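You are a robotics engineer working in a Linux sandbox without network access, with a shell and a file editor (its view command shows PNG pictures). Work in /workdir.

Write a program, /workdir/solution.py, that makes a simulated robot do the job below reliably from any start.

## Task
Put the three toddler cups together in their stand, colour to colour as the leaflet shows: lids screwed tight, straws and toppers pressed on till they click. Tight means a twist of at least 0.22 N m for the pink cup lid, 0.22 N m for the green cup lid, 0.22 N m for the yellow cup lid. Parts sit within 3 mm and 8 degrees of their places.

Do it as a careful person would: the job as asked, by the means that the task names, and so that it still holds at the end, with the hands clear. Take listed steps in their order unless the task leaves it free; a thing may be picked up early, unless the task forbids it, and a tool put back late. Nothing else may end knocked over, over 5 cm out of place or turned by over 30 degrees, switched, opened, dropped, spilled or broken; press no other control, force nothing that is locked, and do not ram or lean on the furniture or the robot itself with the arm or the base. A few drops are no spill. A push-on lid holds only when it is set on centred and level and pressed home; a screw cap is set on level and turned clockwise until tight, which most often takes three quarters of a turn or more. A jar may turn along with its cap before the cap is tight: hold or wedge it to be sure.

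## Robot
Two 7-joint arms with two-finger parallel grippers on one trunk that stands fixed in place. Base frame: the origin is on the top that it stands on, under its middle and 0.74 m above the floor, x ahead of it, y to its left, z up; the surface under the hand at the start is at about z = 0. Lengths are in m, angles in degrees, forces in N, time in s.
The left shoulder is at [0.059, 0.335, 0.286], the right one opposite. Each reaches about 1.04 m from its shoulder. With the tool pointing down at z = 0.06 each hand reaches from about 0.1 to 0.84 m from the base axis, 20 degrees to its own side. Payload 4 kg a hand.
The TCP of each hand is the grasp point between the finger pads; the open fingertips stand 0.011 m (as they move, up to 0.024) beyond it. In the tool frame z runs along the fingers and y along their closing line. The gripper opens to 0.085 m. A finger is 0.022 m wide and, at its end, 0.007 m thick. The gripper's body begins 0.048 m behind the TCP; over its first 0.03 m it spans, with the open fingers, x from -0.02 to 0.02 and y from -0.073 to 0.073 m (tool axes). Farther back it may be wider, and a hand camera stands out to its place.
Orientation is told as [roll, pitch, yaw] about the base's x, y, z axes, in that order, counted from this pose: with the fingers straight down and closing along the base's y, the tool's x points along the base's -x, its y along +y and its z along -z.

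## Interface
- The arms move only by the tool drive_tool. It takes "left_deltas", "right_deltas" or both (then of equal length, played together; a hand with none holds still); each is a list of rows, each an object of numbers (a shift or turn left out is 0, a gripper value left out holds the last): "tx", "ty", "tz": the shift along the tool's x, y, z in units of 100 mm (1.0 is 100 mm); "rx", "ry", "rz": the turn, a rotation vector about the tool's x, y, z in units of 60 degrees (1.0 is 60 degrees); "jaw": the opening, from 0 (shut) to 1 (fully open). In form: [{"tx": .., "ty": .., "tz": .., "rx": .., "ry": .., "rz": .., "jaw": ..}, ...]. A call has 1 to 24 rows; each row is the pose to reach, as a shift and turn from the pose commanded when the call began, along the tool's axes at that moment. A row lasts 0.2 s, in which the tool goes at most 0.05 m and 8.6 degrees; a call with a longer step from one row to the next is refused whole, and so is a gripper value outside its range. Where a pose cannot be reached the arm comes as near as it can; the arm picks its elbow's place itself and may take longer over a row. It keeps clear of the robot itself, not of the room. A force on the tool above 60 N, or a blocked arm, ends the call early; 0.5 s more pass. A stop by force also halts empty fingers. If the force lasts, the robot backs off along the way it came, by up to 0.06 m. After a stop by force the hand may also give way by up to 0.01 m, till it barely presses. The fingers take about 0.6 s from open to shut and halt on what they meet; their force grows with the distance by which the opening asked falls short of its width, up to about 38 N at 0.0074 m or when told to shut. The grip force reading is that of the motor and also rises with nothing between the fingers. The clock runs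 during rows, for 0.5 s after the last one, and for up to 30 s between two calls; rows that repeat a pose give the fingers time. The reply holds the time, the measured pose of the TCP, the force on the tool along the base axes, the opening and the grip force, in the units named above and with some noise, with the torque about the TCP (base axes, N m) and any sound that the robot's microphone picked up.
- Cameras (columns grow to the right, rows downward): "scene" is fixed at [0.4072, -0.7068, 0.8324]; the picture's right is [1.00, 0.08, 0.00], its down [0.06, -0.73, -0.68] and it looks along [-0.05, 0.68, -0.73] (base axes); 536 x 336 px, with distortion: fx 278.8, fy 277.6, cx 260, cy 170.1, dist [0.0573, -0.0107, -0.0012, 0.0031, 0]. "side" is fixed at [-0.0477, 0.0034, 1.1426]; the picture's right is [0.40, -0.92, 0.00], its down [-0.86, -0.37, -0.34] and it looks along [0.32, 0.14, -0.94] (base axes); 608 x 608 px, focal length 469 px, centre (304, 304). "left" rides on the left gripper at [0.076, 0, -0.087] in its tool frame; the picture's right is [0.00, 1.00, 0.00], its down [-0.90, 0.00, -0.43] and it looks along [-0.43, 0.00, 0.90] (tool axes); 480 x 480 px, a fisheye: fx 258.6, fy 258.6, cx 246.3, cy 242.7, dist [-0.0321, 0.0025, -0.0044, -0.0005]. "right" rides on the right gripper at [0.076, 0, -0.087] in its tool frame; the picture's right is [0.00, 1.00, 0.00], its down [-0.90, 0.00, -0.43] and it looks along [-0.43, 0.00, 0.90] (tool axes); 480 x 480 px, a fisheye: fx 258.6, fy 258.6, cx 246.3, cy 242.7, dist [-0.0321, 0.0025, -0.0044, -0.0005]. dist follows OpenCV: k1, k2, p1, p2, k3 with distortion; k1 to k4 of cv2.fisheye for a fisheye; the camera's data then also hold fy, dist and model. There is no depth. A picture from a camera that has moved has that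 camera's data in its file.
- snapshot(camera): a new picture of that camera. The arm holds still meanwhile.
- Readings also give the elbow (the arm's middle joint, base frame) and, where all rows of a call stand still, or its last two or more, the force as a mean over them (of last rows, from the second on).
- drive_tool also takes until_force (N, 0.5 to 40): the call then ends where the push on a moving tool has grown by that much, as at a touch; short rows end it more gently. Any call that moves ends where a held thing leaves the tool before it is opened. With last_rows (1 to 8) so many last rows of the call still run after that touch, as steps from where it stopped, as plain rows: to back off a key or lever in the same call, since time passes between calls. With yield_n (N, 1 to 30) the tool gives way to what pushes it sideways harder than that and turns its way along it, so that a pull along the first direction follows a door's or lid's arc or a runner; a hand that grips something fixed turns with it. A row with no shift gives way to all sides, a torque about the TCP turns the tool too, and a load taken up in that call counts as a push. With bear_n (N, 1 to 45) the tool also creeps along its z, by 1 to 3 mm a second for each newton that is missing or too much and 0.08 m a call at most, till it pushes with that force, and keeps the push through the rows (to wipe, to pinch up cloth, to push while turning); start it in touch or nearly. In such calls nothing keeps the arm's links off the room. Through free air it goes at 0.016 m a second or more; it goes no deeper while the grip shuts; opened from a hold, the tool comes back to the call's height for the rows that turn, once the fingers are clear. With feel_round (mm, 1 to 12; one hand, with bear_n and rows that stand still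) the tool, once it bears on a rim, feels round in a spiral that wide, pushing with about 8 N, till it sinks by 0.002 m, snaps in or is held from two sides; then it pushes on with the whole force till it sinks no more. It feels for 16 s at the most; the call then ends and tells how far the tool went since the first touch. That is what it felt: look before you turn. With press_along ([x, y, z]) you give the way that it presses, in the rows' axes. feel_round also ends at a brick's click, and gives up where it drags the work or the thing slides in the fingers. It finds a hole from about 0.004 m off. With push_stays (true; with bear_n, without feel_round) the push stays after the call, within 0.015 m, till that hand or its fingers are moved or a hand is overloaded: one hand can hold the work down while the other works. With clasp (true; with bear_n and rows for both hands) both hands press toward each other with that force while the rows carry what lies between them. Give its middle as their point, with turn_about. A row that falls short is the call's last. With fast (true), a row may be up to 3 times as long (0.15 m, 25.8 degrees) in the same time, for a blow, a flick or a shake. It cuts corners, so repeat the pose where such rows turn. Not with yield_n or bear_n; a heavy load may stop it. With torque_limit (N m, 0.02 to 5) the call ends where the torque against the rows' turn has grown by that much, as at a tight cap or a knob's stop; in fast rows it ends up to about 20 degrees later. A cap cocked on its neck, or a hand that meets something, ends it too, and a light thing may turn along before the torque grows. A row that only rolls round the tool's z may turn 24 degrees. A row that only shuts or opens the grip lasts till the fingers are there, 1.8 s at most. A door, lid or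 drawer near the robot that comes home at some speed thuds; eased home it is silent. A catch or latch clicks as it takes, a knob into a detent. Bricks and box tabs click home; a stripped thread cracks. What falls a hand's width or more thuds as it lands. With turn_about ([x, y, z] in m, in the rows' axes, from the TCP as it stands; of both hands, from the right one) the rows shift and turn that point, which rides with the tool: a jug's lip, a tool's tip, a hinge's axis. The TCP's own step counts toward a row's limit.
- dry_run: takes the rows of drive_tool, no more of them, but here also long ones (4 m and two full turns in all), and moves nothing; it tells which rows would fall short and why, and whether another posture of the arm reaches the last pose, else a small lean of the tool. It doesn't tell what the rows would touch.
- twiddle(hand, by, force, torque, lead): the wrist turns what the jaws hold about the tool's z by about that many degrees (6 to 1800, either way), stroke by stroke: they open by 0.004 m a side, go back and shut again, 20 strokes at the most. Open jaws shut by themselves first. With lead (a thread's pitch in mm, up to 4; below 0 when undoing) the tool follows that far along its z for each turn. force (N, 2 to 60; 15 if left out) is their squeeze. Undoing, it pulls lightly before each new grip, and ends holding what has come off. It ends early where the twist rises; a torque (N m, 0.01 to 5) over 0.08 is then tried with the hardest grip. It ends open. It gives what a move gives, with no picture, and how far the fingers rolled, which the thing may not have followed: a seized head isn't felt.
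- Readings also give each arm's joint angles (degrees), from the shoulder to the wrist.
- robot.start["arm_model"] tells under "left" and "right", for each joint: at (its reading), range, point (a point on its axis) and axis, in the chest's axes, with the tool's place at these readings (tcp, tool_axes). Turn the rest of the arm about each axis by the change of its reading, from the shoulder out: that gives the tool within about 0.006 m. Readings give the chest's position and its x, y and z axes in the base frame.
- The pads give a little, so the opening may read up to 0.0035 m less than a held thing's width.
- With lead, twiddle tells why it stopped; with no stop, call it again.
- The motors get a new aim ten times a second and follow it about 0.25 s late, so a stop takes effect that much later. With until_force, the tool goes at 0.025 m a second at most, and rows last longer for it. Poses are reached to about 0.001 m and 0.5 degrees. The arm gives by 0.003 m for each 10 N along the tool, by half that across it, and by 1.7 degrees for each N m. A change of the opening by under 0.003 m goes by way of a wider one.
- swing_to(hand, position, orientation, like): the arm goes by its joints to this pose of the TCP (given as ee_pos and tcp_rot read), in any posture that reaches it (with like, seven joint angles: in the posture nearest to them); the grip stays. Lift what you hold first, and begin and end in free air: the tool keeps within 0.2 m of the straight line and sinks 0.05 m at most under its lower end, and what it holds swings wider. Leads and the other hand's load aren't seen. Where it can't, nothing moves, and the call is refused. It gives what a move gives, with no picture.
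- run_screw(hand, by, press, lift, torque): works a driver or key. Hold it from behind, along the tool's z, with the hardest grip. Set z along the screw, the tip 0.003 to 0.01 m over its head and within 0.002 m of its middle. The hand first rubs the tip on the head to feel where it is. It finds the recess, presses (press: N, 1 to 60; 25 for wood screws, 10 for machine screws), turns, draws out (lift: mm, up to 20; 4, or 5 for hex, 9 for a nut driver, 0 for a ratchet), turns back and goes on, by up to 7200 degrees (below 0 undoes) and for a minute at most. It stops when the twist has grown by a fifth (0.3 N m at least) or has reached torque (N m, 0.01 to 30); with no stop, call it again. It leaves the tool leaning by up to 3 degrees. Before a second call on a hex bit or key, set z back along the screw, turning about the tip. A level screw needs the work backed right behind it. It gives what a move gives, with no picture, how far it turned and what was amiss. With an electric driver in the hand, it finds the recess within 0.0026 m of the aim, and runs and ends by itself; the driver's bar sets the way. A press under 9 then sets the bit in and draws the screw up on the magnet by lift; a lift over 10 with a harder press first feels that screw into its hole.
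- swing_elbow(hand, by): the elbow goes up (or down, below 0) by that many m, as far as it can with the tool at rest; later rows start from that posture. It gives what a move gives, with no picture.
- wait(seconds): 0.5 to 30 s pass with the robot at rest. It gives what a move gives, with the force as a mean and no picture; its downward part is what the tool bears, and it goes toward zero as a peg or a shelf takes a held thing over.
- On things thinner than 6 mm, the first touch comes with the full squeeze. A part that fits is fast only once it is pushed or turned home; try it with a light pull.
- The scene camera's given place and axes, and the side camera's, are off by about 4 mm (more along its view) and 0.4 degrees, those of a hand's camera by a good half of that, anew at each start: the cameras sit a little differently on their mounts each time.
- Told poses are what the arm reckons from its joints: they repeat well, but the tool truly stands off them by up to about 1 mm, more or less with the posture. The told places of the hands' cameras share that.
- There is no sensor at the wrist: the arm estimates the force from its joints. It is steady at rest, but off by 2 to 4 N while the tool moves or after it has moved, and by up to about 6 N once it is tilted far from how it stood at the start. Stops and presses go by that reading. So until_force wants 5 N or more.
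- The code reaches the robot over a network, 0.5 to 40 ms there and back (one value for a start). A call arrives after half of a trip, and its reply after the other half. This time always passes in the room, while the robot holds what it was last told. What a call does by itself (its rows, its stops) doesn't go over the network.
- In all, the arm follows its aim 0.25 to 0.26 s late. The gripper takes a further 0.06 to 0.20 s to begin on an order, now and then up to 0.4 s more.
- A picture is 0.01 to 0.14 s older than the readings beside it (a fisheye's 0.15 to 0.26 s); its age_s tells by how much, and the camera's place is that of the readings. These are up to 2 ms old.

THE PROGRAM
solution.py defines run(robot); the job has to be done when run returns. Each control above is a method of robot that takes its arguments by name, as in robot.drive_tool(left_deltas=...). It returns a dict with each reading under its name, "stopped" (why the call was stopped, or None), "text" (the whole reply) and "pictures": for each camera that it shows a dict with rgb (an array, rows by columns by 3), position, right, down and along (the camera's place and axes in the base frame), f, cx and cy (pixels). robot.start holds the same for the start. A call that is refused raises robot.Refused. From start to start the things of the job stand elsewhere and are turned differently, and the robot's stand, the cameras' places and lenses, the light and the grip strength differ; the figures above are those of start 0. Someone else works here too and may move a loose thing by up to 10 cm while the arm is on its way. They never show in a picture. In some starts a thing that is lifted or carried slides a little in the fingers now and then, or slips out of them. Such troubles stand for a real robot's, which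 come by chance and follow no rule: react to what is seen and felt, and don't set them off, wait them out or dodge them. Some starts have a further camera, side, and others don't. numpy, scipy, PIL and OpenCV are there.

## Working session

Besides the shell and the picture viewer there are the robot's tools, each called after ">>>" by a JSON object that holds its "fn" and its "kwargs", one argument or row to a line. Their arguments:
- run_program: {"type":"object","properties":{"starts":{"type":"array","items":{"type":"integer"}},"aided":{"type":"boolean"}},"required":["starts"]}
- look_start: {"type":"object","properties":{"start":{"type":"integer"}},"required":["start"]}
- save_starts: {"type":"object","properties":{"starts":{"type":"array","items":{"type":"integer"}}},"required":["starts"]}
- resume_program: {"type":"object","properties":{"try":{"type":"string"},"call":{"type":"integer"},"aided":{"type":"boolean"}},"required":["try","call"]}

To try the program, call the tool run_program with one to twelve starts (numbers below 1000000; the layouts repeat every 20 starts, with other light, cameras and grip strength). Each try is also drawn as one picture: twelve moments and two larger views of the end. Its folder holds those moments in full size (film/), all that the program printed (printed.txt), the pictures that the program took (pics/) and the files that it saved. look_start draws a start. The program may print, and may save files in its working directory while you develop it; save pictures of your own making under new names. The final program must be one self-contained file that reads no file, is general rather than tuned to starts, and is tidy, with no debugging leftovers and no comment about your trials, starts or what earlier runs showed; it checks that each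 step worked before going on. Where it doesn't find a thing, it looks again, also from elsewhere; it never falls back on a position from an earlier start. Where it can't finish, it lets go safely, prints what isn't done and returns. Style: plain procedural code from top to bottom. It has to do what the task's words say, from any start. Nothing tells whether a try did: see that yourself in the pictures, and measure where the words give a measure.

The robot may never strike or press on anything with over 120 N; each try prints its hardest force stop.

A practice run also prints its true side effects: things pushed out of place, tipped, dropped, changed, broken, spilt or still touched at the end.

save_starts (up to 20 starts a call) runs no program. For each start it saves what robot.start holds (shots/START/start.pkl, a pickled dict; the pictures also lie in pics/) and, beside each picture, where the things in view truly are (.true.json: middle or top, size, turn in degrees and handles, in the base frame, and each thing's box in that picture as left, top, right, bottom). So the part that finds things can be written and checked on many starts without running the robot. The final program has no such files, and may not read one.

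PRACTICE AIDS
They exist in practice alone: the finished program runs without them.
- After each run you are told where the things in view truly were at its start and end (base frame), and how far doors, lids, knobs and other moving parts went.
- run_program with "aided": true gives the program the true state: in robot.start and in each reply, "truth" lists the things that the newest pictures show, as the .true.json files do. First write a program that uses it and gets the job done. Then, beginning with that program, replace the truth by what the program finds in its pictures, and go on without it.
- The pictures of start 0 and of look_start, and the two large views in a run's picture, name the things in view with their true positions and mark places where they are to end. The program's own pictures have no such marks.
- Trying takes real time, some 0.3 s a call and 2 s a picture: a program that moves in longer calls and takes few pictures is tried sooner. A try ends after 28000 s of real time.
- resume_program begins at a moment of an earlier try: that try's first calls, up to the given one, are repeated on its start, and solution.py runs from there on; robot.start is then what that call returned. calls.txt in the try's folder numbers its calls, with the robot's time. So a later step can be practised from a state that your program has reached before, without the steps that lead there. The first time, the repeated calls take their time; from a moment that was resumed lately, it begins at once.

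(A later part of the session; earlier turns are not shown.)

```bash
cd /workdir && cat src/g_find* src/h_move* src/i_plan*
```

```text
# ---------------------------------------------------------------- finding the parts

def floor_at(point):
    if (np.abs(in_frame(world["stand"], point)[:2] + [0, .006]) < [.15, .05]).all():
        return PLATE_TOP
    return TRAY_FLOOR * any((np.abs(in_frame(tray, point)[:2]) < TRAY_HALF).all() for tray in world["trays"])


def resting(kind, middle, tilt, azimuth=0.):
    """The pose of a part that rests with its middle over a point, its axis tilted that way."""
    axis = np.cos(np.radians(tilt)) * UP + np.sin(np.radians(tilt)) * heading(azimuth)
    lowest = min(z * axis[2] - r * norm(axis[:2]) for z, r in PROFILES[kind])
    return at_height(middle - axis * length_of(kind) / 2, floor_at(middle) - lowest), axis


def is_upright(pose):
    return abs(pose[1][2]) > .99


def slack(pose, shift, swing=0., lift=0.):
    """The freedoms of a resting part: over the table, and round and about if it lies."""
    shifts = [(shift, 0, 0), (0, shift, 0)] + [(0, 0, lift)] * (lift > 0)
    if is_upright(pose):
        return freedoms(shifts)
    return freedoms(shifts, [swing * UP, min(swing, 4) * across(pose[1])[0]])


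def best_views(views, point, things, count):
    """The nearest views that show a point."""
    showing = [view for view in views if sample(view["clear"], project(view, point)) > .5]
    showing.sort(key=lambda view: norm(view["eye"] - point))
    return [view for view in showing[:count + 3] if in_sight(view["eye"], point, things)][:count]


def tint(part):
    return None if part["kind"] == "seal" else part["colour"]


def table_grid(cell):
    """Points just over the table, and which of them lie in the open."""
    x, y = world["corner"]
    grid = level_grid(np.arange(x - .72, x + .04, cell), np.arange(y - .08, y + 1.12, cell), .016)
    off = grid[..., :2] - world["leaflet"]
    in_front = (off[..., 0] < -.004) | (np.abs(off[..., 1]) > LEAFLET_HALF + .004)
    within = (grid[..., :2] > [x - .7, y - .05]) & (grid[..., :2] < [x - .01, y + 1.06])
    return grid, in_front & within.all(-1) & (norm(grid[..., :2]) > .055)


def colour_spots(views, colour, things):
    """Places on the table where something of this colour is."""
    grid, free = table_grid(.003)
    seen = merged(views, lambda view: view["masks"][colour], grid).astype(np.float32) * free
    seen = cv2.GaussianBlur(seen, (0, 0), 1.5) + .3 * cv2.GaussianBlur(seen, (0, 0), 6)
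    spots = np.array([grid[i, j] for i, j in peaks(seen, 13, 30) if seen[i, j] > .25]).reshape(-1, 3)
    return spots[distance(spots + .016 * UP, things) > 0][:9] if len(spots) else spots


def rough_fit(kind, colour, spot, tilt, views):
    """The best place, and heading, for a part with this tilt near a spot; and its match."""
    reach = .012 if tilt % 180 == 0 else .02
    steps = np.linspace(-reach, reach, 9 if tilt % 180 == 0 else 11)
    twists = np.pad(level_grid(steps, steps, 0).reshape(-1, 3), ((0, 0), (0, 3)))
    best = None, -1
    for azimuth in np.arange(0, 360, 360 if tilt % 180 == 0 else 30):
        pose = resting(kind, spot, tilt, azimuth)
        scores = match(kind, colour, pose, views[:2], twists, spot, 3)
        if scores.max() > best[1]:
            best = resting(kind, spot + twists[scores.argmax(), :3], tilt, azimuth), scores.max()
    if best[1] < .15:
        return best
    return search(kind, colour, best[0], views, slack(best[0], .003, 10, .002 * (tilt % 180 > 0)), 4, 100)


def tube_guesses(views):
    """Poses of toppled seals along the thin pale streaks that the views show."""
    cell = .002
    grid, free = table_grid(cell)
    x, y = np.meshgrid(*[np.arange(-7, 8) * cell] * 2, indexing="ij")
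    layers = [merged(views, lambda view: np.log(view["rgb"][..., 1] + 40), grid * [1, 1, z / .016]).astype(np.float32)
              for z in (.011, .016, .021)]
    pale = ramp(merged(views, lambda view: view["pale"], grid).astype(np.float32), .2, .5) * free
    best, best_azimuth = np.zeros(pale.shape), np.zeros(pale.shape)
    for angle in np.arange(0, 180, 6):
        ux, uy, _ = heading(angle)
        bands = [(np.abs(x * ux + y * uy) < .011) * np.exp(-((y * ux - x * uy - offset) / .0016) ** 2)
                 for offset in (0, .0065, -.0065)]
        ridges = []
        for layer in layers:
            middle, left, right = (cv2.filter2D(layer, -1, band / band.sum()) for band in bands)
            ridges.append(pale * np.arctan(20 * (middle - np.maximum(left, right) + .15 * np.abs(left - right))))
        for azimuth in (angle, angle + 180):
            beyond, *tube = (np.roll(ridges[k], np.round(-ahead * heading(azimuth)[:2] / cell).astype(int), (0, 1))
                             for k, ahead in ((0, -.068), (0, -.036), (1, -.015), (2, .006)))
            score = np.mean(tube, 0) + np.min(tube, 0) - np.maximum(beyond, 0)
            best_azimuth[score > best] = azimuth
            best = np.maximum(best, score)
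    return [resting("seal", grid[i, j] + shift * heading(best_azimuth[i, j]), 76, best_azimuth[i, j] + back)
            for i, j in peaks(best, 11, 28) if best[i, j] > .05 for shift, back in ((0, 0), (-.02, 180))]


def seal_fit(pose, views):
    """A seal's pose near a guess, and its match."""
    if is_upright(pose):
        ways = freedoms([(.002, 0, 0), (0, .002, 0), (0, 0, .002)], [(2, 0, 0), (0, 2, 0)])
    else:
        side = across(pose[1])[0]
        slides = np.array([[*(ahead * unit(pose[1] * [1, 1, 0]) + aside * side + up * UP), 0, 0, yaw]
                           for ahead in np.arange(-.034, .035, .002) for aside in (-.004, 0, .004)
                           for up in (0, .004) for yaw in (-.06, 0, .06)])
        middle = middle_of("seal", pose)
        pose = shifted_pose(pose, middle, slides[match("seal", None, pose, views[:2], slides, middle, 3).argmax()])
        ways = freedoms([.003 * pose[1], .002 * side, .003 * UP], [3 * UP, 4 * side])
    pose, score = search("seal", None, pose, views, ways, 4, 120)
    return search("seal", None, pose, views, .4 * ways, 3, 120) if score > .15 else (pose, score)


def adopt(candidates, missing, least):
    """Gives each missing part the best of the poses found for it that is not taken up by another."""
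    for score, kind, colour, pose in sorted(candidates, key=lambda candidate: -candidate[0]):
        takers = [part for part in missing if part["pose"] is None and (part["kind"], tint(part)) == (kind, colour)]
        taken = [c for part in world["parts"] if part["pose"] is not None
                 for c in part_cylinders(part["kind"], part["pose"])]
        core = pose[0] + np.outer([.2, .5, .85], pose[1]) * length_of(kind)
        if score > least and takers and (not taken or distance(core, (np.array(taken), [], np.zeros((0, 4)))).min() > .003):
            takers[0].update(pose=pose, score=score)


def find_parts(views, missing, near=None):
    """Looks for the missing parts in these views, everywhere or within 0.16 m of a point."""
    def wanted(colour):
        return {part["kind"] for part in missing if part["pose"] is None and tint(part) == colour}

    def in_range(point):
        return near is None or norm((point - near)[:2]) < .16

    candidates = []
    for upright_only in (True, False):
        things = obstacles()
        for colour in filter(wanted, COLOURS):
            for spot in filter(in_range, colour_spots(views, colour, things)):
                showing = best_views(views, spot, things, 4)
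                for kind in wanted(colour):
                    for tilt in RESTS[kind][:1] if upright_only else RESTS[kind][1:]:
                        pose, score = rough_fit(kind, colour, spot, tilt, showing)
                        candidates.append((score, kind, colour, pose))
        adopt(candidates, missing, .55 if upright_only else .3)
    if wanted(None):
        things = obstacles()
        standing = [(at_height(top, TRAY_FLOOR), UP) for top, _ in pegs()]
        for guess in tube_guesses(views) + standing:
            if in_range(guess[0]):
                pose, score = seal_fit(guess, best_views(views, middle_of("seal", guess), things, 3))
                candidates.append((score, "seal", None, pose))
        adopt(candidates, missing, .25)
    world["candidates"] = candidates
# ---------------------------------------------------------------- moving
# Whatever goes wrong on the way raises RuntimeError; the main loop recovers from it.

def command(name, **arguments):
    reply = getattr(world["robot"], name)(**arguments)
    if "left_ee_pos" in reply:
        world["readings"] = reply
    reason = reply.get("stopped") or ""
    if any(words in reason for words in ("left the tool", "blocked", "passed its limit")):
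        raise RuntimeError(reason)
    return reply


def joints_of(hand):
    return np.array(world["readings"][hand + "_joint angles"])


def opening_of(hand):
    return world["readings"][hand + "_width"]


def look(hand):
    command("wait", seconds=.5)
    return make_view(hand, command("snapshot", camera=hand)["pictures"][hand], world["readings"])


def set_opening(hand, opening):
    command("drive_tool", **{hand + "_deltas": [{"jaw": float(min(1, opening / FULL_OPENING))}]})


def drive(hand, tcp, axes, step=.02, **options):
    """Moves the tool in a straight line, by this step a row."""
    start, start_axes = tool_pose(hand)
    shift, twist = (tcp - start) @ start_axes, Rotation.from_matrix(start_axes.T @ axes).as_rotvec(degrees=True)
    count = int(np.clip(np.ceil(max(norm(shift) / step, norm(twist) / 4)), 1, 24))
    rows = [dict(zip(("tx", "ty", "tz", "rx", "ry", "rz"), (np.r_[shift / .1, twist / 60] * (k + 1) / count).tolist()))
            for k in range(count)]
    return command("drive_tool", **{hand + "_deltas": rows}, **options)


def roll(hand, degrees, step, **options):
    """Turns the tool about its own axis, clockwise as seen from the wrist."""
    count = int(np.clip(np.ceil(abs(degrees) / step), 1, 24))
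    rows = [{"rz": float(degrees / 60 * (k + 1) / count)} for k in range(count)]
    return command("drive_tool", **{hand + "_deltas": rows}, **options)


def align(hand, tcp, axes):
    """Brings the tool exactly to a pose close by."""
    for _ in range(3):
        here, here_axes = tool_pose(hand)
        if norm(here - tcp) < .00025 and angle_between(here_axes.T, axes.T).max() < .2:
            return
        drive(hand, tcp, axes)


def hand_shape(hand):
    """The hand and what it holds, as spheres in tool axes."""
    loads = [load_spheres(part["kind"], part["in hand"]) for part in world["parts"] if part.get("holder") == hand]
    return np.concatenate([hand_spheres(opening_of(hand))] + loads)


def swing_is_clear(hand, start, end, offset, spheres, things):
    """Whether the arm can go from one posture to another; offset is the model's error at the first."""
    share = np.linspace(0, 1, int(travel(start, end) / 1.5) + 4)[:, None]
    joints = start + share * (end - start)
    tcp, axes = forward(hand, joints)[2:]
    tcp = tcp + (1 - share) * offset
    if norm(np.cross(tcp - tcp[0], unit(tcp[-1] - tcp[0]))).max() > .16 or tcp[:, 2].min() < tcp[[0, -1], 2].min() - .035:
        return False
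    gone = np.r_[0, np.cumsum(norm(np.diff(carried(spheres[-1:], tcp, axes)[:, 0], axis=0)) + norm(np.diff(tcp, axis=0)))] / 2
    for room, margin in ((hand_clearance(spheres, tcp, axes, things), .02), (arm_clearance(hand, joints, things), .005)):
        needed = np.minimum(room[0] + .15 * gone, room[-1] + .15 * (gone[-1] - gone)) - .002
        if (room < np.minimum(needed, margin)).any():
            return False
    return True


def nearest_posture(hand, tcp, axes, like):
    """The easiest posture for a pose, coming from another; and its cost, infinite if there is none."""
    options = postures(hand, tcp, axes)
    cost = np.nan_to_num(strain(options) + travel(options, like), nan=np.inf, posinf=np.inf)
    best = cost.argmin(-1)[..., None]
    return np.take_along_axis(options, best[..., None], -2)[..., 0, :], cost.min(-1)


def route(hand, goal, barred):
    """Postures to swing through, one after another, from here to the goal."""
    start, spheres, things = joints_of(hand), hand_shape(hand), obstacles(hand)
    offset = tool_pose(hand)[0] - forward(hand, start)[2]
    if not barred and swing_is_clear(hand, start, goal, offset, spheres, things):
        return [goal]
    stops = [nearest_posture(hand, forward(hand, end)[2] + lift * UP, forward(hand, end)[3], end)[0]
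             for end in (start, goal) for lift in (.03, .07, .12, .2)]
    stops += list(start + rng.uniform(-.1, 1.1, (400, 1)) * (goal - start) + rng.normal(0, 18, (400, 7)))
    stops = np.array(stops)
    stops = stops[np.isfinite(strain(stops))]
    room = hand_clearance(spheres, *forward(hand, stops)[2:], things)
    roomy = (room > np.where(np.arange(len(stops)) < 8, .008, .04)) & (arm_clearance(hand, stops, things) > .005)
    nodes = np.r_[[start, goal], stops[roomy][:50]]
    cost = travel(nodes[:, None], nodes[None]) + 15
    cost[0, 1] = np.inf
    clear = set()
    for _ in range(600):
        before = dijkstra(cost, indices=0, return_predecessors=True)[1]
        path = [1]
        while path[0] > 0:
            path.insert(0, before[path[0]])
        if path[0] < 0:
            break
        for a, b in zip(path, path[1:]):
            if (a, b) not in clear and not swing_is_clear(hand, nodes[a], nodes[b], offset * (a == 0), spheres, things):
                cost[a, b] = cost[b, a] = np.inf
                break
            clear.add((a, b))
        else:
            return nodes[path[1:]]
    raise RuntimeError("there is no clear way for the arm")


def go(hand, tcp, axes, like=None):
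    """Swings the arm to a pose in free air, along a clear way."""
    goal, cost = nearest_posture(hand, tcp, axes, joints_of(hand) if like is None else like)
    if not np.isfinite(cost):
        raise RuntimeError("a pose is out of reach")
    if travel(goal, joints_of(hand)) < 8 and norm(tcp - tool_pose(hand)[0]) < .002:
        return
    if hand_clearance(hand_shape(hand), tcp, axes, obstacles(hand)) < -.001:
        raise RuntimeError("there is no room for the hand")
    for refusals in range(4):
        try:
            for joints in route(hand, goal, refusals > 0):
                position, turned = forward(hand, joints)[2:]
                command("swing_to", hand=hand, position=position.tolist(), like=joints.tolist(),
                        orientation=Rotation.from_matrix(turned @ FINGERS_DOWN).as_euler("xyz", degrees=True).tolist())
            return
        except world["robot"].Refused:
            continue
    raise RuntimeError("the arm refuses to swing there")


def parked(hand):
    """The pose and posture in which an arm waits."""
    tcp, axes = np.array([.29, .5 if hand == "left" else -.42, .34]), leaning(0, 0)
    return tcp, axes, postures(hand, tcp, axes)[0]


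def park(hand):
    go(hand, *parked(hand))
# ---------------------------------------------------------------- choosing grips and viewpoints

def grips_of(kind, holds=None):
    """Ways to hold a part: its pose in tool axes, its width there, the hand's lean and a cost."""
    grips = []
    for low, high, width, cost in holds or HOLDS[kind]:
        tip = fingertip(width)
        corners = np.array([(x, 0, tip - z) for x in (-PAD_HALF, PAD_HALF) for z in (0, .02)])
        for lean in np.arange(-135, 136, 15):
            axis = np.array([np.sin(np.radians(lean)), 0, -np.cos(np.radians(lean))])
            for aside, depth in ((0, .007), (-.006, .004), (.006, .004)) if lean else ((0, .007),):
                anchor = np.array([aside, 0, tip - depth])
                for extra in (0, .005):
                    foot = anchor - axis * (low + extra + ((anchor - corners) @ axis).max())
                    line = foot + np.arange(low, high, .001)[:, None] * axis
                    bite = np.sum((np.abs(line[:, 0]) < PAD_HALF - .0005) & (line[:, 2] < tip - .0005))
                    ball = foot + .026 * axis
                    if bite >= 7 and (kind != "topper" or abs(ball[0]) < .007 and ball[2] < tip - .004):
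                        grips.append({"in hand": (foot, axis), "width": width, "lean": abs(lean),
                                      "cost": cost + 2 * max(0, 14 - bite) + 1000 * (extra + abs(aside))})
    return grips


def tilt_cost(degrees):
    return .6 * degrees + .008 * degrees ** 2


def tool_on(pose, in_hand, closing):
    """The tool's pose when it holds a part at this pose, with its closing line as near to this as can be."""
    def frame(axis, line):
        line = unit(line - axis * (line @ axis)[..., None])
        return tool_axes(axis, line)

    axes = frame(pose[1], np.asarray(closing, float)) @ frame(in_hand[1], np.array([0, 1., 0])).T
    return pose[0] - axes @ in_hand[0], axes


def split_at(things, point):
    """Obstacles as two sets: what lies flat or stands right under a point, and the rest."""
    cylinders, boxes, spheres = things
    under = norm(cylinders[:, :2] - point[:2]) < .008
    flat = [box for box in boxes if box[0][2] + box[1][2] < RING_TOP]
    tall = [box for box in boxes if box[0][2] + box[1][2] >= RING_TOP]
    return (cylinders[under], flat, spheres[:0]), (cylinders[~under], tall, spheres)


def crowding(spheres, tcp, axes, support, hazards):
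    """A cost that grows as the hand nears a hazard, and is infinite where it touches anything."""
    points = carried(spheres, tcp, axes)
    room = distance(points, hazards) - spheres[:, 3]
    free = (room.min(-1) > 0) & ((distance(points, support) - spheres[:, 3]).min(-1) > 0)
    return np.where(free, 10 * (np.clip(1 - room / .012, 0, 1) ** 2).sum(-1), np.inf)


def stances(hand, kind, pose, grip, rise, things):
    """The ways for one hand to stand at a part with this grip, come up to it and rise from it."""
    tcp, axes = tool_on(pose, grip["in hand"], circle(pose[1], 24))
    fingers = axes[:, :, 2]
    ends = [tcp, tcp - STAND_OFF * fingers, tcp + rise * UP]
    joints = [postures(hand, end, axes) for end in ends]
    cost = np.max([strain(q) for q in joints], 0) + tilt_cost(angle_between(fingers, -UP))[:, None]
    cost[fingers[:, 2] > -.1] = np.inf
    usable = np.isfinite(cost).any(1)
    if not usable.any():
        return None
    tcp, axes, fingers, cost, joints = tcp[usable], axes[usable], fingers[usable], cost[usable], joints[0][usable]
    shut, sets = hand_spheres(grip["width"]), split_at(things, pose[0])
    tight = np.max([crowding(shut, tcp + share * rise * UP, axes, *sets) for share in (0, .5, 1)], 0)
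    openings = np.minimum(grip["width"] + np.array([.018, .009]), FULL_OPENING)
    wide = [np.max([crowding(hand_spheres(max(opening, back * PEEP * (back == 1))), tcp - back * STAND_OFF * fingers, axes, *sets)
                    for back in (0, .3, 1)], 0) + extra for opening, extra in zip(openings, (0, 12))]
    cost = cost + np.maximum(tight, np.min(wide, 0))[:, None]
    i, k = np.nonzero(np.isfinite(cost))
    room = arm_clearance(hand, joints[i, k], things) if len(i) else np.zeros(0)
    i, k, room = i[room > 0], k[room > 0], room[room > 0]
    if not len(i):
        return None
    return {"closing": axes[i, :, 1], "joints": joints[i, k], "opening": openings[np.argmin(wide, 0)][i],
            "cost": cost[i, k] + 800 * np.clip(.04 - room, 0, 1)}


def plan_carry(part, goal, rise, hands=HANDS):
    """The best hand, grip and two stances for taking a part to a goal pose; or None."""
    kind, best = part["kind"], None
    things = {hand: obstacles(hand, part, parked(other(hand))[2]) for hand in hands}

    def least_cost(grip):
        return grip["cost"] + sum(tilt_cost(abs(angle_between(pose[1], UP) - grip["lean"])) for pose in (part["pose"], goal))

    for grip in sorted(grips_of(kind), key=least_cost):
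        if least_cost(grip) > (best["cost"] - 20 if best else 260):
            break
        body = np.array(part_cylinders(kind, grip["in hand"])), [], np.zeros((0, 4))
        if hand_clearance(hand_spheres(grip["width"] + .009), np.zeros(3), np.eye(3), body) < -.0005:
            continue
        for hand in hands:
            pick = stances(hand, kind, part["pose"], grip, LIFT, things[hand])
            put = pick and stances(hand, kind, goal, grip, rise, things[hand])
            if not put:
                continue
            if kind == "lid":
                put["cost"] += .4 * np.clip(SIDE[hand] * put["joints"][:, 6] + 40, 0, None)
            cost = (grip["cost"] + (pick["cost"] + .1 * travel(pick["joints"], joints_of(hand))
                                    - 15 * (travel(pick["joints"], joints_of(hand)) < 25))[:, None]
                    + put["cost"] + .2 * travel(pick["joints"][:, None], put["joints"]))
            i, j = np.unravel_index(cost.argmin(), cost.shape)
            if not best or cost[i, j] < best["cost"]:
                best = {"hand": hand, "grip": grip, "cost": cost[i, j], "goal": goal,
                        "pick": {key: values[i] for key, values in pick.items()},
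                        "put": {key: values[j] for key, values in put.items()}}
    return best


def viewpoint(hand, target, axes, like, aside=0., without=None):
    """Where the tool, turned this way, best stands for its camera to look down on a point from close by."""
    spheres, things = hand_shape(hand), obstacles(hand)
    slant, sideways, far = np.meshgrid(np.radians([-22, -12, 0, 10, 22, 32]), [-.3, -.15, 0, .15, .3],
                                       np.arange(.14, .33, .02))
    rays = unit(np.stack([-np.sin(slant), sideways, np.cos(slant)], -1)).reshape(-1, 3)
    far = far.ravel()
    tcp = target - (far[:, None] * rays + CAMERA) @ axes.T
    joints, effort = nearest_posture(hand, tcp, axes, like)
    cost = 600 * far + .5 * angle_between(rays @ axes.T, -UP) + 60 * np.abs(np.abs(sideways.ravel()) - aside) + .3 * effort
    own = np.zeros((0, 8)), [], spheres[spheres[:, 2] > -.05] + [0, 0, 0, .015]
    screens = obstacles(hand, without)
    for k in np.argsort(cost):
        if (np.isfinite(cost[k]) and hand_clearance(spheres, tcp[k], axes, things) > .018
                and arm_clearance(hand, joints[k], things) > .005
                and in_sight(CAMERA, CAMERA + far[k] * rays[k], own, .01)
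                and in_sight(tcp[k] + axes @ CAMERA, target, screens)):
            return tcp[k], axes, joints[k]
    return None
```

```bash
cd /workdir && cat src/j_sight* src/k_job*
```

```text
# ---------------------------------------------------------------- looking closely

def part_of(kind, colour):
    return next(part for part in world["parts"] if (part["kind"], part["colour"]) == (kind, colour))


def beneath(part):
    level = STEPS.index(part["kind"])
    return part_of(STEPS[level - 1], part["colour"]) if level else None


def loose_parts():
    return [part for part in world["parts"] if not part["seated"] and not part["holder"]]


def held_pose(part, readings=None):
    tcp, axes = tool_pose(part["holder"], readings)
    return tcp + axes @ part["in hand"][0], axes @ part["in hand"][1]


def blanked(view, parts):
    """A view without the pixels that these parts cover."""
    clear = view["clear"].copy()
    for part in parts:
        pose = held_pose(part, view["source"][2]) if part["holder"] else part["pose"]
        for low, high, radius in BULK[part["kind"]] if pose else ():
            rims = [pose[0] + z * pose[1] + (radius + .002) * circle(pose[1], 16) for z in (low, high)]
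            pixels = project(view, np.concatenate(rims))
            if np.abs(pixels).max() < 2000:
                cv2.fillConvexPoly(clear, cv2.convexHull(np.round(pixels).astype(np.int32)), 0)
    return {**view, "clear": clear}


def unscreened(views, part):
    """The views without the other parts that stand nearer to the camera than this one."""
    def reach(view, it):
        return norm(view["eye"] - middle_of(it["kind"], it["pose"]))

    def screens(view, it):
        below = it["seated"] and part["seated"] and it["colour"] == part["colour"]
        return it["holder"] or (it["pose"] is not None and not below and reach(view, it) < reach(view, part))

    return [blanked(view, [it for it in world["parts"] if it is not part and screens(view, it)]) for view in views]


def share_shown(view, part):
    points = outline(part["kind"], part["pose"], view)[0]
    return np.mean(sample(view["clear"], project(view, points)) > .5)


def refresh(view, point):
    """Checks that the loose parts round a point are where they were, and looks for those that aren't."""
    gone = []
    for part in loose_parts():
        if part["pose"] is None or norm((part["pose"][0] - point)[:2]) > .2:
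            continue
        kind, pose = part["kind"], part["pose"]
        middle, (seen,) = middle_of(kind, pose), unscreened([view], part)
        if (norm(middle - view["eye"]) < .32 and share_shown(seen, part) > .7
                and in_sight(view["eye"], middle, obstacles(without=part))
                and search(kind, tint(part), pose, [seen], slack(pose, .004, 5, .002), 5, 100)[1] < LEAST_MATCH[kind]):
            gone.append(part)
    places = [part["pose"][0] for part in gone]
    for part in gone:
        part["pose"] = None
    for part, place in zip(gone, places):
        find_parts([blanked(view, world["parts"])], [part], place)
    return gone


def measure(part, views):
    """Refines a loose part's pose from close views."""
    kind, views = part["kind"], unscreened(views, part)
    ways = freedoms(np.diag([.004, .004, .002]), 4 * np.array(across(part["pose"][1])))
    pose = search(kind, tint(part), part["pose"], views, ways)[0]
    pose = polish(kind, pose, views, ways, part["pose"])[0]
    level = resting(kind, middle_of(kind, pose), 0 if pose[1][2] > 0 else 180)
    if kind != "seal" and angle_between(pose[1], level[1]) < 7 and abs(pose[0][2] - level[0][2]) < .003:
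        pose = polish(kind, level, views, slack(level, .003))[0]
    part["pose"] = pose


def measure_in_hand(part, view):
    """Corrects the pose of a held part where it has slid or turned in the fingers."""
    kind, pose = part["kind"], held_pose(part)
    tcp, axes = tool_pose(part["holder"])
    x, y, z = axes.T
    ways = freedoms([.003 * x, .004 * z, .0002 * y], [7 * y, (4 if kind == "topper" else .3) * np.cross(y, pose[1])])
    found = polish(kind, search(kind, tint(part), pose, [view], ways)[0], [view], ways, pose)[0]
    before, after = (match(kind, tint(part), p, [view], np.zeros((1, 6)), p[0])[0] for p in (pose, found))
    if after < LEAST_MATCH[kind] / 2:
        raise RuntimeError("the part can't be seen in the fingers")
    if after > before + .12:
        part["in hand"] = (found[0] - tcp) @ axes, found[1] @ axes


def move_stand(stand):
    """Takes the stand, and all that it holds, to be at a new pose."""
    for part in world["parts"]:
        if part["seated"]:
            foot, axis = part["pose"]
            part["pose"] = in_base(stand, in_frame(world["stand"], foot)), turn(UP, stand[2] - world["stand"][2]) @ axis
    world["stand"] = stand


def measure_stand(views):
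    """Refines the stand's pose from its dots; False if they aren't where they were."""
    sights = sight_dots([blanked(view, world["parts"]) for view in views], world["stand"])

    def misfit(x):
        places = dot_places(world["stand"] + x * [.001, .001, 1])
        return np.concatenate([(project(view, places[k]) - pixel) / .3 for view, k, pixel in sights] + [x / [5, 5, 1]])

    if sights:
        move_stand(world["stand"] + least_squares(misfit, np.full(3, .1), diff_step=.05, loss="soft_l1").x * [.001, .001, 1])
    return bool(sights)


def measure_seated(part, views):
    """Refines where the top of a stack stands; False if it isn't there."""
    kind, views, ways = part["kind"], unscreened(views, part), slack((part["pose"][0], UP), .002)
    pose, score = search(kind, tint(part), part["pose"], views, ways, above=SHOWS_FROM[kind])
    if score > LEAST_MATCH[kind]:
        part["pose"] = polish(kind, pose, views, ways, above=SHOWS_FROM[kind])[0]
    return score > LEAST_MATCH[kind]


def seat_of(part):
    """The pose in which a part is seated."""
    below = beneath(part)
    return at_height(below["pose"][0] if below else ring_place(part["colour"], 0), SEATED[part["kind"]]), UP


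def look_round(hand, shift=(0, 0), azimuth=0.):
    """Views of this arm's side of the table from above."""
    park(other(hand))
    set_opening(hand, FULL_OPENING)
    views = []
    for place in SURVEY[hand]:
        try:
            go(hand, np.r_[np.add(place, shift), .27], leaning(azimuth, 0))
            views.append(look(hand))
        except RuntimeError as trouble:
            print("A viewpoint is left out:", trouble)
    return views


def calibrate_camera(hand, views):
    """Adds views of the stand from three sides, and finds the camera's mounting error."""
    park(other(hand))
    for _ in range(3):
        place, close = np.array([min(world["stand"][0], .33) - .03, world["stand"][1], .19]), []
        for azimuth in bearing(place - shoulder(hand)) + np.array([0, 115, -115]):
            go(hand, place, leaning(azimuth, 0))
            close.append(look(hand))
        if len(sight_dots(close, world["stand"])) >= 5:
            return calibrate(hand, views + close)
        views = []
        stand = find_stand(close)
        world["stand"] = world["stand"] if stand is None else stand
    raise RuntimeError("the stand's dots can't be seen")


def take_stock(views):
    """Finds the stand and all loose parts anew in views of the whole table."""
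    stacks = [part for part in world["parts"] if part["seated"]]
    if not measure_stand(views):
        stand = find_stand(views)
        move_stand(world["stand"] if stand is None else stand)
    for part in loose_parts():
        part["pose"] = None
    find_parts([blanked(view, stacks) for view in views], loose_parts())


def survey():
    """Looks the whole table over again, each time from other places."""
    world["surveys"] += 1
    shift = .03 * heading(137. * world["surveys"])[:2] - [.02, 0]
    take_stock([view for hand in HANDS for view in look_round(hand, shift, 15. * (-1) ** world["surveys"])])


def get_bearings(start):
    """Learns the room, the cameras' errors and where everything lies."""
    for hand in HANDS:
        picture = start["pictures"][hand]
        world["gains"][hand] = white_balance(picture["rgb"]).astype(np.float32)
        world["lever"][hand] = camera_axes(picture) @ (np.array(picture["position"]) - start[hand + "_ee_pos"])
    for shift in ((0, 0), (-.04, .03), (-.02, -.04)):
        views = {hand: look_round(hand, shift) for hand in HANDS}
        for hand in HANDS:
            gains = [white_balance(view["source"][1]["rgb"]) for view in views[hand]]
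            world["gains"][hand] = np.median(gains, 0).astype(np.float32)
            views[hand] = [make_view(*view["source"]) for view in views[hand]]
        stand = find_stand(views["left"] + views["right"])
        if stand is not None:
            break
    else:
        raise RuntimeError("the stand can't be found")
    world["stand"] = stand
    find_room(views["left"] + views["right"])
    for hand in HANDS[::-1]:
        calibrate_camera(hand, views[hand])
    views = [make_view(*view["source"]) for view in views["left"] + views["right"]]
    find_room(views)
    take_stock(views)
# ---------------------------------------------------------------- handling a part

def ready(hand, opening):
    park(other(hand))
    if abs(opening_of(hand) - opening) > .003:
        set_opening(hand, opening)


def reach_in(hand, tcp, axes):
    """Goes the last stretch along the fingers, and shuts them."""
    for back, step in ((STAND_OFF, .01), (.012, .01), (0, .004)):
        if drive(hand, tcp - back * axes[:, 2], axes, step, until_force=10)["stopped"]:
            raise RuntimeError("the fingers met something")
        if back < STAND_OFF:
            align(hand, tcp - back * axes[:, 2], axes)
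    set_opening(hand, 0)


def let_go(hand, opening):
    """Opens the fingers and draws them back along themselves."""
    set_opening(hand, opening)
    for part in world["parts"]:
        if part["holder"] == hand:
            part.update(pose=held_pose(part), holder=None)
    tcp, axes = tool_pose(hand)
    drive(hand, tcp - STAND_OFF * axes[:, 2], axes, .012)
    if opening < PEEP:
        set_opening(hand, PEEP)


def pick_up(part, goal, rise):
    """Looks at a part from two sides and takes it in a grip that suits the goal."""
    views = []
    for _ in range(8):
        plan = part["pose"] and plan_carry(part, goal, rise)
        if not plan:
            return None
        hand, grip, stance = plan["hand"], plan["grip"], plan["pick"]
        tcp, axes = tool_on(part["pose"], grip["in hand"], stance["closing"])
        before, (here, here_axes) = tcp - STAND_OFF * axes[:, 2], tool_pose(hand)
        if len(views) == 2 and norm(here - before) < .008 and angle_between(here_axes.T, axes.T).max() < 6:
            break
        middle = middle_of(part["kind"], part["pose"])
        ready(hand, max(stance["opening"], PEEP))
        spot = not views and viewpoint(hand, middle, axes, stance["joints"], .3 * (not is_upright(part["pose"])), part)
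        go(hand, *(spot or (before, axes, stance["joints"])))
        views = views[-1:] + [look(hand)]
        if any(it is part for it in refresh(views[-1], middle)):
            views = []
        else:
            measure(part, views)
    else:
        raise RuntimeError("its place stays unsure")
    ready(hand, stance["opening"])
    reach_in(hand, tcp, axes)
    if abs(opening_of(hand) - grip["width"]) > .004:
        let_go(hand, stance["opening"])
        raise RuntimeError("the fingers missed it")
    tcp, axes = tool_pose(hand)
    foot, axis = (part["pose"][0] - tcp) @ axes, part["pose"][1] @ axes
    part.update({"holder": hand, "pose": None, "width": opening_of(hand), "in hand": (foot * [1, 0, 1], unit(axis * [1, 0, 1]))})
    if drive(hand, tcp + LIFT * UP, axes, .01, until_force=12)["stopped"]:
        raise RuntimeError("it is caught on something")
    return plan["put"]


def plan_put(part, goal, rise, like):
    """The stance for putting a held part down as it now sits in the fingers."""
    hand = part["holder"]
    put = stances(hand, part["kind"], goal, part, rise, obstacles(hand))
    if not put:
        raise RuntimeError("it sits badly in the fingers")
    best = (put["cost"] + .5 * travel(put["joints"], like)).argmin()
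    return {key: values[best] for key, values in put.items()}


def press_down(part, lowest, force):
    """Lowers a held part slowly until it bears or its foot is at this height; returns what was heard."""
    heard = ""
    for _ in range(4):
        tcp, axes = tool_pose(part["holder"])
        way = held_pose(part)[0][2] - lowest
        reply = drive(part["holder"], tcp - min(way, .024) * UP, axes, .001, until_force=force)
        heard += reply["text"]
        if reply["stopped"] or way <= .024:
            break
    return heard


def insert(part, seat, closing):
    """Lowers a part that hangs over its seat into it; whether it went home."""
    hand, kind = part["holder"], part["kind"]
    home = LID_SET_ON if kind == "lid" else SEATED[kind]
    align(hand, *tool_on((at_height(seat, HOVER[kind]), UP), part["in hand"], closing))
    tcp, axes = tool_on((at_height(seat, ENTRY[kind] + .004), UP), part["in hand"], closing)
    if drive(hand, tcp, axes, .005, until_force=8)["stopped"]:
        return False
    align(hand, tcp, axes)
    heard = press_down(part, home - .006, 7)
    if held_pose(part)[0][2] > home + .0025 and "snap" not in heard:
        heard += command("drive_tool", **{hand + "_deltas": [{"tz": 0.}]}, bear_n=8, feel_round=3,
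                         press_along=(-UP @ axes).tolist())["text"]
        heard += press_down(part, home - .006, 7)
    if kind in CLICKING:
        return "snap" in heard or "snap" in press_down(part, home - .008, 11)
    return -.004 < held_pose(part)[0][2] - home < .0025


def sight_seat(part, views):
    below = beneath(part)
    if not (measure_seated(below, views) if below else measure_stand(views)):
        raise RuntimeError("its seat isn't where it was")


def put_in_stand(part, stance):
    hand, kind = part["holder"], part["kind"]
    rise = HOVER[kind] - SEATED[kind]
    for _ in range(4):
        axes = tool_on(seat_of(part), part["in hand"], stance["closing"])[1]
        mouth = at_height(seat_of(part)[0], MOUTH[kind])
        spot = viewpoint(hand, mouth, axes, stance["joints"], 0, beneath(part))
        views = []
        for over in (False, True) if spot else (True,):
            tcp, axes = tool_on(seat_of(part), part["in hand"], stance["closing"])
            go(hand, *((tcp + rise * UP, axes, stance["joints"]) if over else spot))
            views.append(look(hand))
            measure_in_hand(part, views[-1])
            sight_seat(part, views)
            stance = plan_put(part, seat_of(part), rise, stance["joints"])
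        tcp, axes = tool_on(seat_of(part), part["in hand"], stance["closing"])
        if norm(tcp + rise * UP - tool_pose(hand)[0]) > .012 or angle_between(tool_pose(hand)[1].T, axes.T).max() > 8:
            continue
        if insert(part, seat_of(part)[0], stance["closing"]):
            break
        tcp, axes = tool_pose(hand)
        drive(hand, tcp + (HOVER[kind] - held_pose(part)[0][2]) * UP, axes, .01)
    else:
        raise RuntimeError("it won't go in")
    if kind == "lid" and angle_between(tool_pose(hand)[1][:, 2], -UP) < 3:
        roll(hand, roll_room(hand, 1, 100, part), 8, bear_n=7)
    let_go(hand, stance["opening"])
    part.update(pose=(at_height(part["pose"][0], SEATED[kind] + .004 * (kind == "lid")), UP), seated=True)
    if not measure_seated(part, [look(hand)]):
        part.update(pose=None, seated=False)
        raise RuntimeError("it isn't seen in its seat")


def free_spots(point):
    """Roomy places on the table or a tray that both arms can work at, the nearest first."""
    spots = level_grid(np.arange(.2, .47, .02), np.arange(-.4, .45, .02), .03).reshape(-1, 3)
    cylinders, boxes, spheres = obstacles()
    raised = [box for box in boxes if box[0][2] + box[1][2] > TRAY_FLOOR + .001]
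    room = distance(spots * [1, 1, .2], (cylinders, raised, spheres)) * (spots[:, 1] > world["corner"][1] + .1)
    cost = .3 * norm(spots - point) + np.abs(spots[:, 1]) * .2 - 3 * np.minimum(room, .09)
    return [spots[k] for k in np.argsort(cost) if room[k] > .05]


def put_down(part, goal, stance):
    hand = part["holder"]
    for _ in range(2):
        tcp, axes = tool_on(goal, part["in hand"], stance["closing"])
        go(hand, tcp + LIFT * UP, axes, stance["joints"])
        measure_in_hand(part, look(hand))
        stance = plan_put(part, goal, LIFT, stance["joints"])
        tcp, axes = tool_on(goal, part["in hand"], stance["closing"])
        if norm(tcp + LIFT * UP - tool_pose(hand)[0]) < .01:
            break
    if not drive(hand, tcp + .006 * UP, axes, .005, until_force=7)["stopped"]:
        drive(hand, tcp, axes, .001, until_force=5)
    let_go(hand, stance["opening"])


def relay(part):
    """Lays a part down where, and turned so that, it can be taken for the stand."""
    kind, start = part["kind"], part["pose"]
    tilt = min(RESTS[kind][:2], key=lambda rest: abs(rest - angle_between(start[1], UP)))
    goals = [resting(kind, spot, tilt, azimuth) for spot in free_spots(start[0])[:24:6]
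             for azimuth in (np.arange(0, 360, 45) if tilt else [0])]
    best = None, np.inf
    for goal in goals:
        first = plan_carry(part, goal, LIFT)
        part["pose"] = goal
        second = first and plan_carry(part, seat_of(part), HOVER[kind] - SEATED[kind])
        part["pose"] = start
        if second and first["cost"] + second["cost"] < best[1]:
            best = goal, first["cost"] + second["cost"]
    stance = best[0] and pick_up(part, best[0], LIFT)
    if not stance:
        raise RuntimeError("there is no way to take hold of it")
    put_down(part, best[0], stance)


# ---------------------------------------------------------------- screwing a lid on

def roll_room(hand, way, most, lid):
    """How far the hand can roll about its axis, clockwise (1) or back (-1)."""
    tcp, axes = tool_pose(hand)
    angles = np.arange(4, most + 1, 4.)
    room = hand_clearance(hand_spheres(LID_OPENING), tcp, axes @ spin(2, np.radians(way * angles)), obstacles(hand, lid))
    free = (room > .001) & (way * SIDE[hand] * joints_of(hand)[6] + angles < 135)
    return 4. * np.cumprod(free).sum()


def plan_screwing(lid):
    """Stances for one hand over the lid and for the other one round the cup."""
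    cup, best = part_of("cup", lid["colour"]), None
    turning = next(grip for grip in grips_of("lid") if grip["lean"] == 0)
    holds = [grip for grip in grips_of("cup", CUP_WAIST) if 45 <= grip["lean"] <= 75 and grip["cost"] < 2]
    for hand in HANDS:
        over = stances(hand, "lid", lid["pose"], turning, 0, obstacles(hand, lid, parked(other(hand))[2]))
        if not over:
            continue
        cost = over["cost"] + .3 * np.abs(SIDE[hand] * over["joints"][:, 6] - 30) + 30 * (hand != world["last hand"])
        for i in [i for i in np.argsort(cost) if abs(over["joints"][i, 2]) < 45 and abs(over["joints"][i, 4]) < 90][:30]:
            if best and cost[i] + 60 > best["cost"]:
                break
            swept = [obstacles(other(hand), cup, over["joints"][i] + np.eye(7)[6] * SIDE[hand] * angle) for angle in (0, 24)]
            things = *swept[0][:2], np.r_[swept[0][2], swept[1][2]]
            for grip in holds:
                beside = stances(other(hand), "cup", cup["pose"], grip, 0, things)
                if beside and (not best or cost[i] + beside["cost"].min() < best["cost"]):
                    j = beside["cost"].argmin()
                    best = {"hand": hand, "cost": cost[i] + beside["cost"][j], "turning": turning, "holding": grip,
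                            "over": {key: values[i] for key, values in over.items()},
                            "beside": {key: values[j] for key, values in beside.items()}}
    if not best:
        raise RuntimeError("the cup can't be held while its lid is turned")
    return best


def twist_felt(hand):
    return np.array(world["readings"][hand + "_torque"]) @ UP


def screw_on(lid):
    """Runs a lid down its thread, then holds the cup with the other hand and turns the lid tight."""
    plan, cup = plan_screwing(lid), part_of("cup", lid["colour"])
    hand, holder = plan["hand"], other(plan["hand"])
    ready(hand, LID_OPENING)
    tcp, axes = tool_on(lid["pose"], plan["turning"]["in hand"], plan["over"]["closing"])
    go(hand, tcp + STAND_OFF * UP, axes, plan["over"]["joints"])
    if not measure_seated(lid, [look(hand)]):
        raise RuntimeError("the lid isn't on its cup")
    tcp, axes = tool_on(lid["pose"], plan["turning"]["in hand"], plan["over"]["closing"])
    if drive(hand, tcp, axes, .005, until_force=10)["stopped"]:
        raise RuntimeError("the fingers met something")

    back = roll_room(hand, -1, 96, lid)
    stroke = back + roll_room(hand, 1, 120 - back, lid)
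    if stroke < 24:
        raise RuntimeError("there is no room to turn the lid")
    roll(hand, -back, 20)
    for _ in range(int(np.ceil(RUN_DOWN / stroke))):
        align(hand, tcp, axes @ spin(2, np.radians(-back)))
        set_opening(hand, 0)
        roll(hand, stroke, 12, bear_n=7)
        set_opening(hand, LID_OPENING)
        roll(hand, -stroke, 20)
    roll(hand, back, 20)
    align(hand, tcp, axes)

    waist, waist_axes = tool_on((at_height(lid["pose"][0], SEATED["cup"]), UP), plan["holding"]["in hand"], plan["beside"]["closing"])
    set_opening(holder, plan["beside"]["opening"])
    go(holder, waist - STAND_OFF * waist_axes[:, 2], waist_axes, plan["beside"]["joints"])
    reach_in(holder, waist, waist_axes)
    if abs(opening_of(holder) - plan["holding"]["width"]) > .004:
        raise RuntimeError("the fingers missed the cup")
    for _ in range(20):
        set_opening(hand, 0)
        slack_twist = twist_felt(hand)
        for _ in range(8):
            roll(hand, 3, 1)
            twist = twist_felt(hand) - slack_twist
            if twist > TIGHT:
                break
        set_opening(hand, LID_OPENING)
        if twist > TIGHT:
            break
        roll(hand, -24, 12)
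        align(hand, tcp, axes)
    let_go(holder, plan["beside"]["opening"])
    views = [look(holder)]
    park(holder)
    let_go(hand, LID_OPENING)
    views.append(look(hand))
    ways = freedoms(np.diag([.002, .002, .004]), [(3, 0, 0), (0, 3, 0)])
    views = unscreened(views, lid)
    foot, axis = polish("lid", search("lid", lid["colour"], lid["pose"], views, ways)[0], views, ways)[0]
    if twist < TIGHT or abs(foot[2] - SEATED["lid"]) > .003 or angle_between(axis, UP) > 5:
        raise RuntimeError("the lid doesn't come tight and level")
    lid["pose"] = at_height(foot, SEATED["lid"]), UP


# ---------------------------------------------------------------- the job

def fit(part):
    """Takes a part from where it lies to its place in the stand."""
    kind = part["kind"]
    if not part["seated"]:
        if part["pose"] is None:
            survey()
        if part["pose"] is None:
            raise RuntimeError("it can't be found")
        stance = pick_up(part, seat_of(part), HOVER[kind] - SEATED[kind])
        if not stance and part["pose"] is not None:
            relay(part)
            stance = pick_up(part, seat_of(part), HOVER[kind] - SEATED[kind])
        if not stance:
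            raise RuntimeError("it is lost or out of reach")
        world["last hand"] = part["holder"]
        put_in_stand(part, stance)
    if kind == "lid":
        screw_on(part)
    part["done"] = True


def recover():
    """Frees both hands after a setback."""
    for part in world["parts"]:
        if part["holder"] and opening_of(part["holder"]) > part["width"] - .005:
            try:
                tcp, axes = tool_pose(part["holder"])
                drive(part["holder"], tcp + .03 * UP, axes, .01)
                for spot in free_spots(tcp)[:24:3]:
                    for tilt in RESTS[part["kind"]][:2]:
                        for azimuth in np.arange(0, 360, 45) if tilt else [0]:
                            goal = resting(part["kind"], spot, tilt, azimuth)
                            if part["holder"] and stances(part["holder"], part["kind"], goal, part, LIFT, obstacles(part["holder"])):
                                put_down(part, goal, plan_put(part, goal, LIFT, joints_of(part["holder"])))
            except RuntimeError as trouble:
                print("Putting it down failed:", trouble)
        if part["holder"]:
            part.update(holder=None, pose=None)
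    for hand in HANDS:
        tcp, axes = tool_pose(hand)
        if hand_clearance(hand_spheres(opening_of(hand)), tcp, axes, obstacles(hand)) < .01:
            try:
                let_go(hand, min(opening_of(hand) + .012, FULL_OPENING))
            except RuntimeError as trouble:
                print("Drawing back failed:", trouble)


def next_part():
    """The next part in the leaflet's order, leaving awkward ones till the end of their step."""
    waiting = [part for part in world["parts"] if not part["done"] and part["tries"] < TRIES
               and (not beneath(part) or beneath(part)["done"])]
    return min(waiting, default=None, key=lambda part: (STEPS.index(part["kind"]), part["tries"], part["pose"] is None))


def run(robot):
    world.update(robot=robot, readings=robot.start, surveys=0, gains={}, lever={}, mount={hand: np.zeros(6) for hand in HANDS},
                 parts=[{"kind": kind, "colour": colour, "pose": None, "holder": None, "seated": False, "done": False, "tries": 0}
                        for kind in STEPS for colour in COLOURS])
    try:
        get_bearings(robot.start)
        while part := next_part():
            part["tries"] += 1
            try:
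                fit(part)
            except RuntimeError as trouble:
                print(f"The {part['colour']} cup's {part['kind']}: {trouble}")
                recover()
    except RuntimeError as trouble:
        print("Stopping:", trouble)
    for hand in HANDS:
        try:
            park(hand)
        except RuntimeError as trouble:
            print(f"The {hand} arm stays where it is:", trouble)
    left = [f"{part['colour']} {part['kind']}" for part in world["parts"] if not part["done"]]
    print("Not done: " + ", ".join(left) if left else "All three cups are together.")
```

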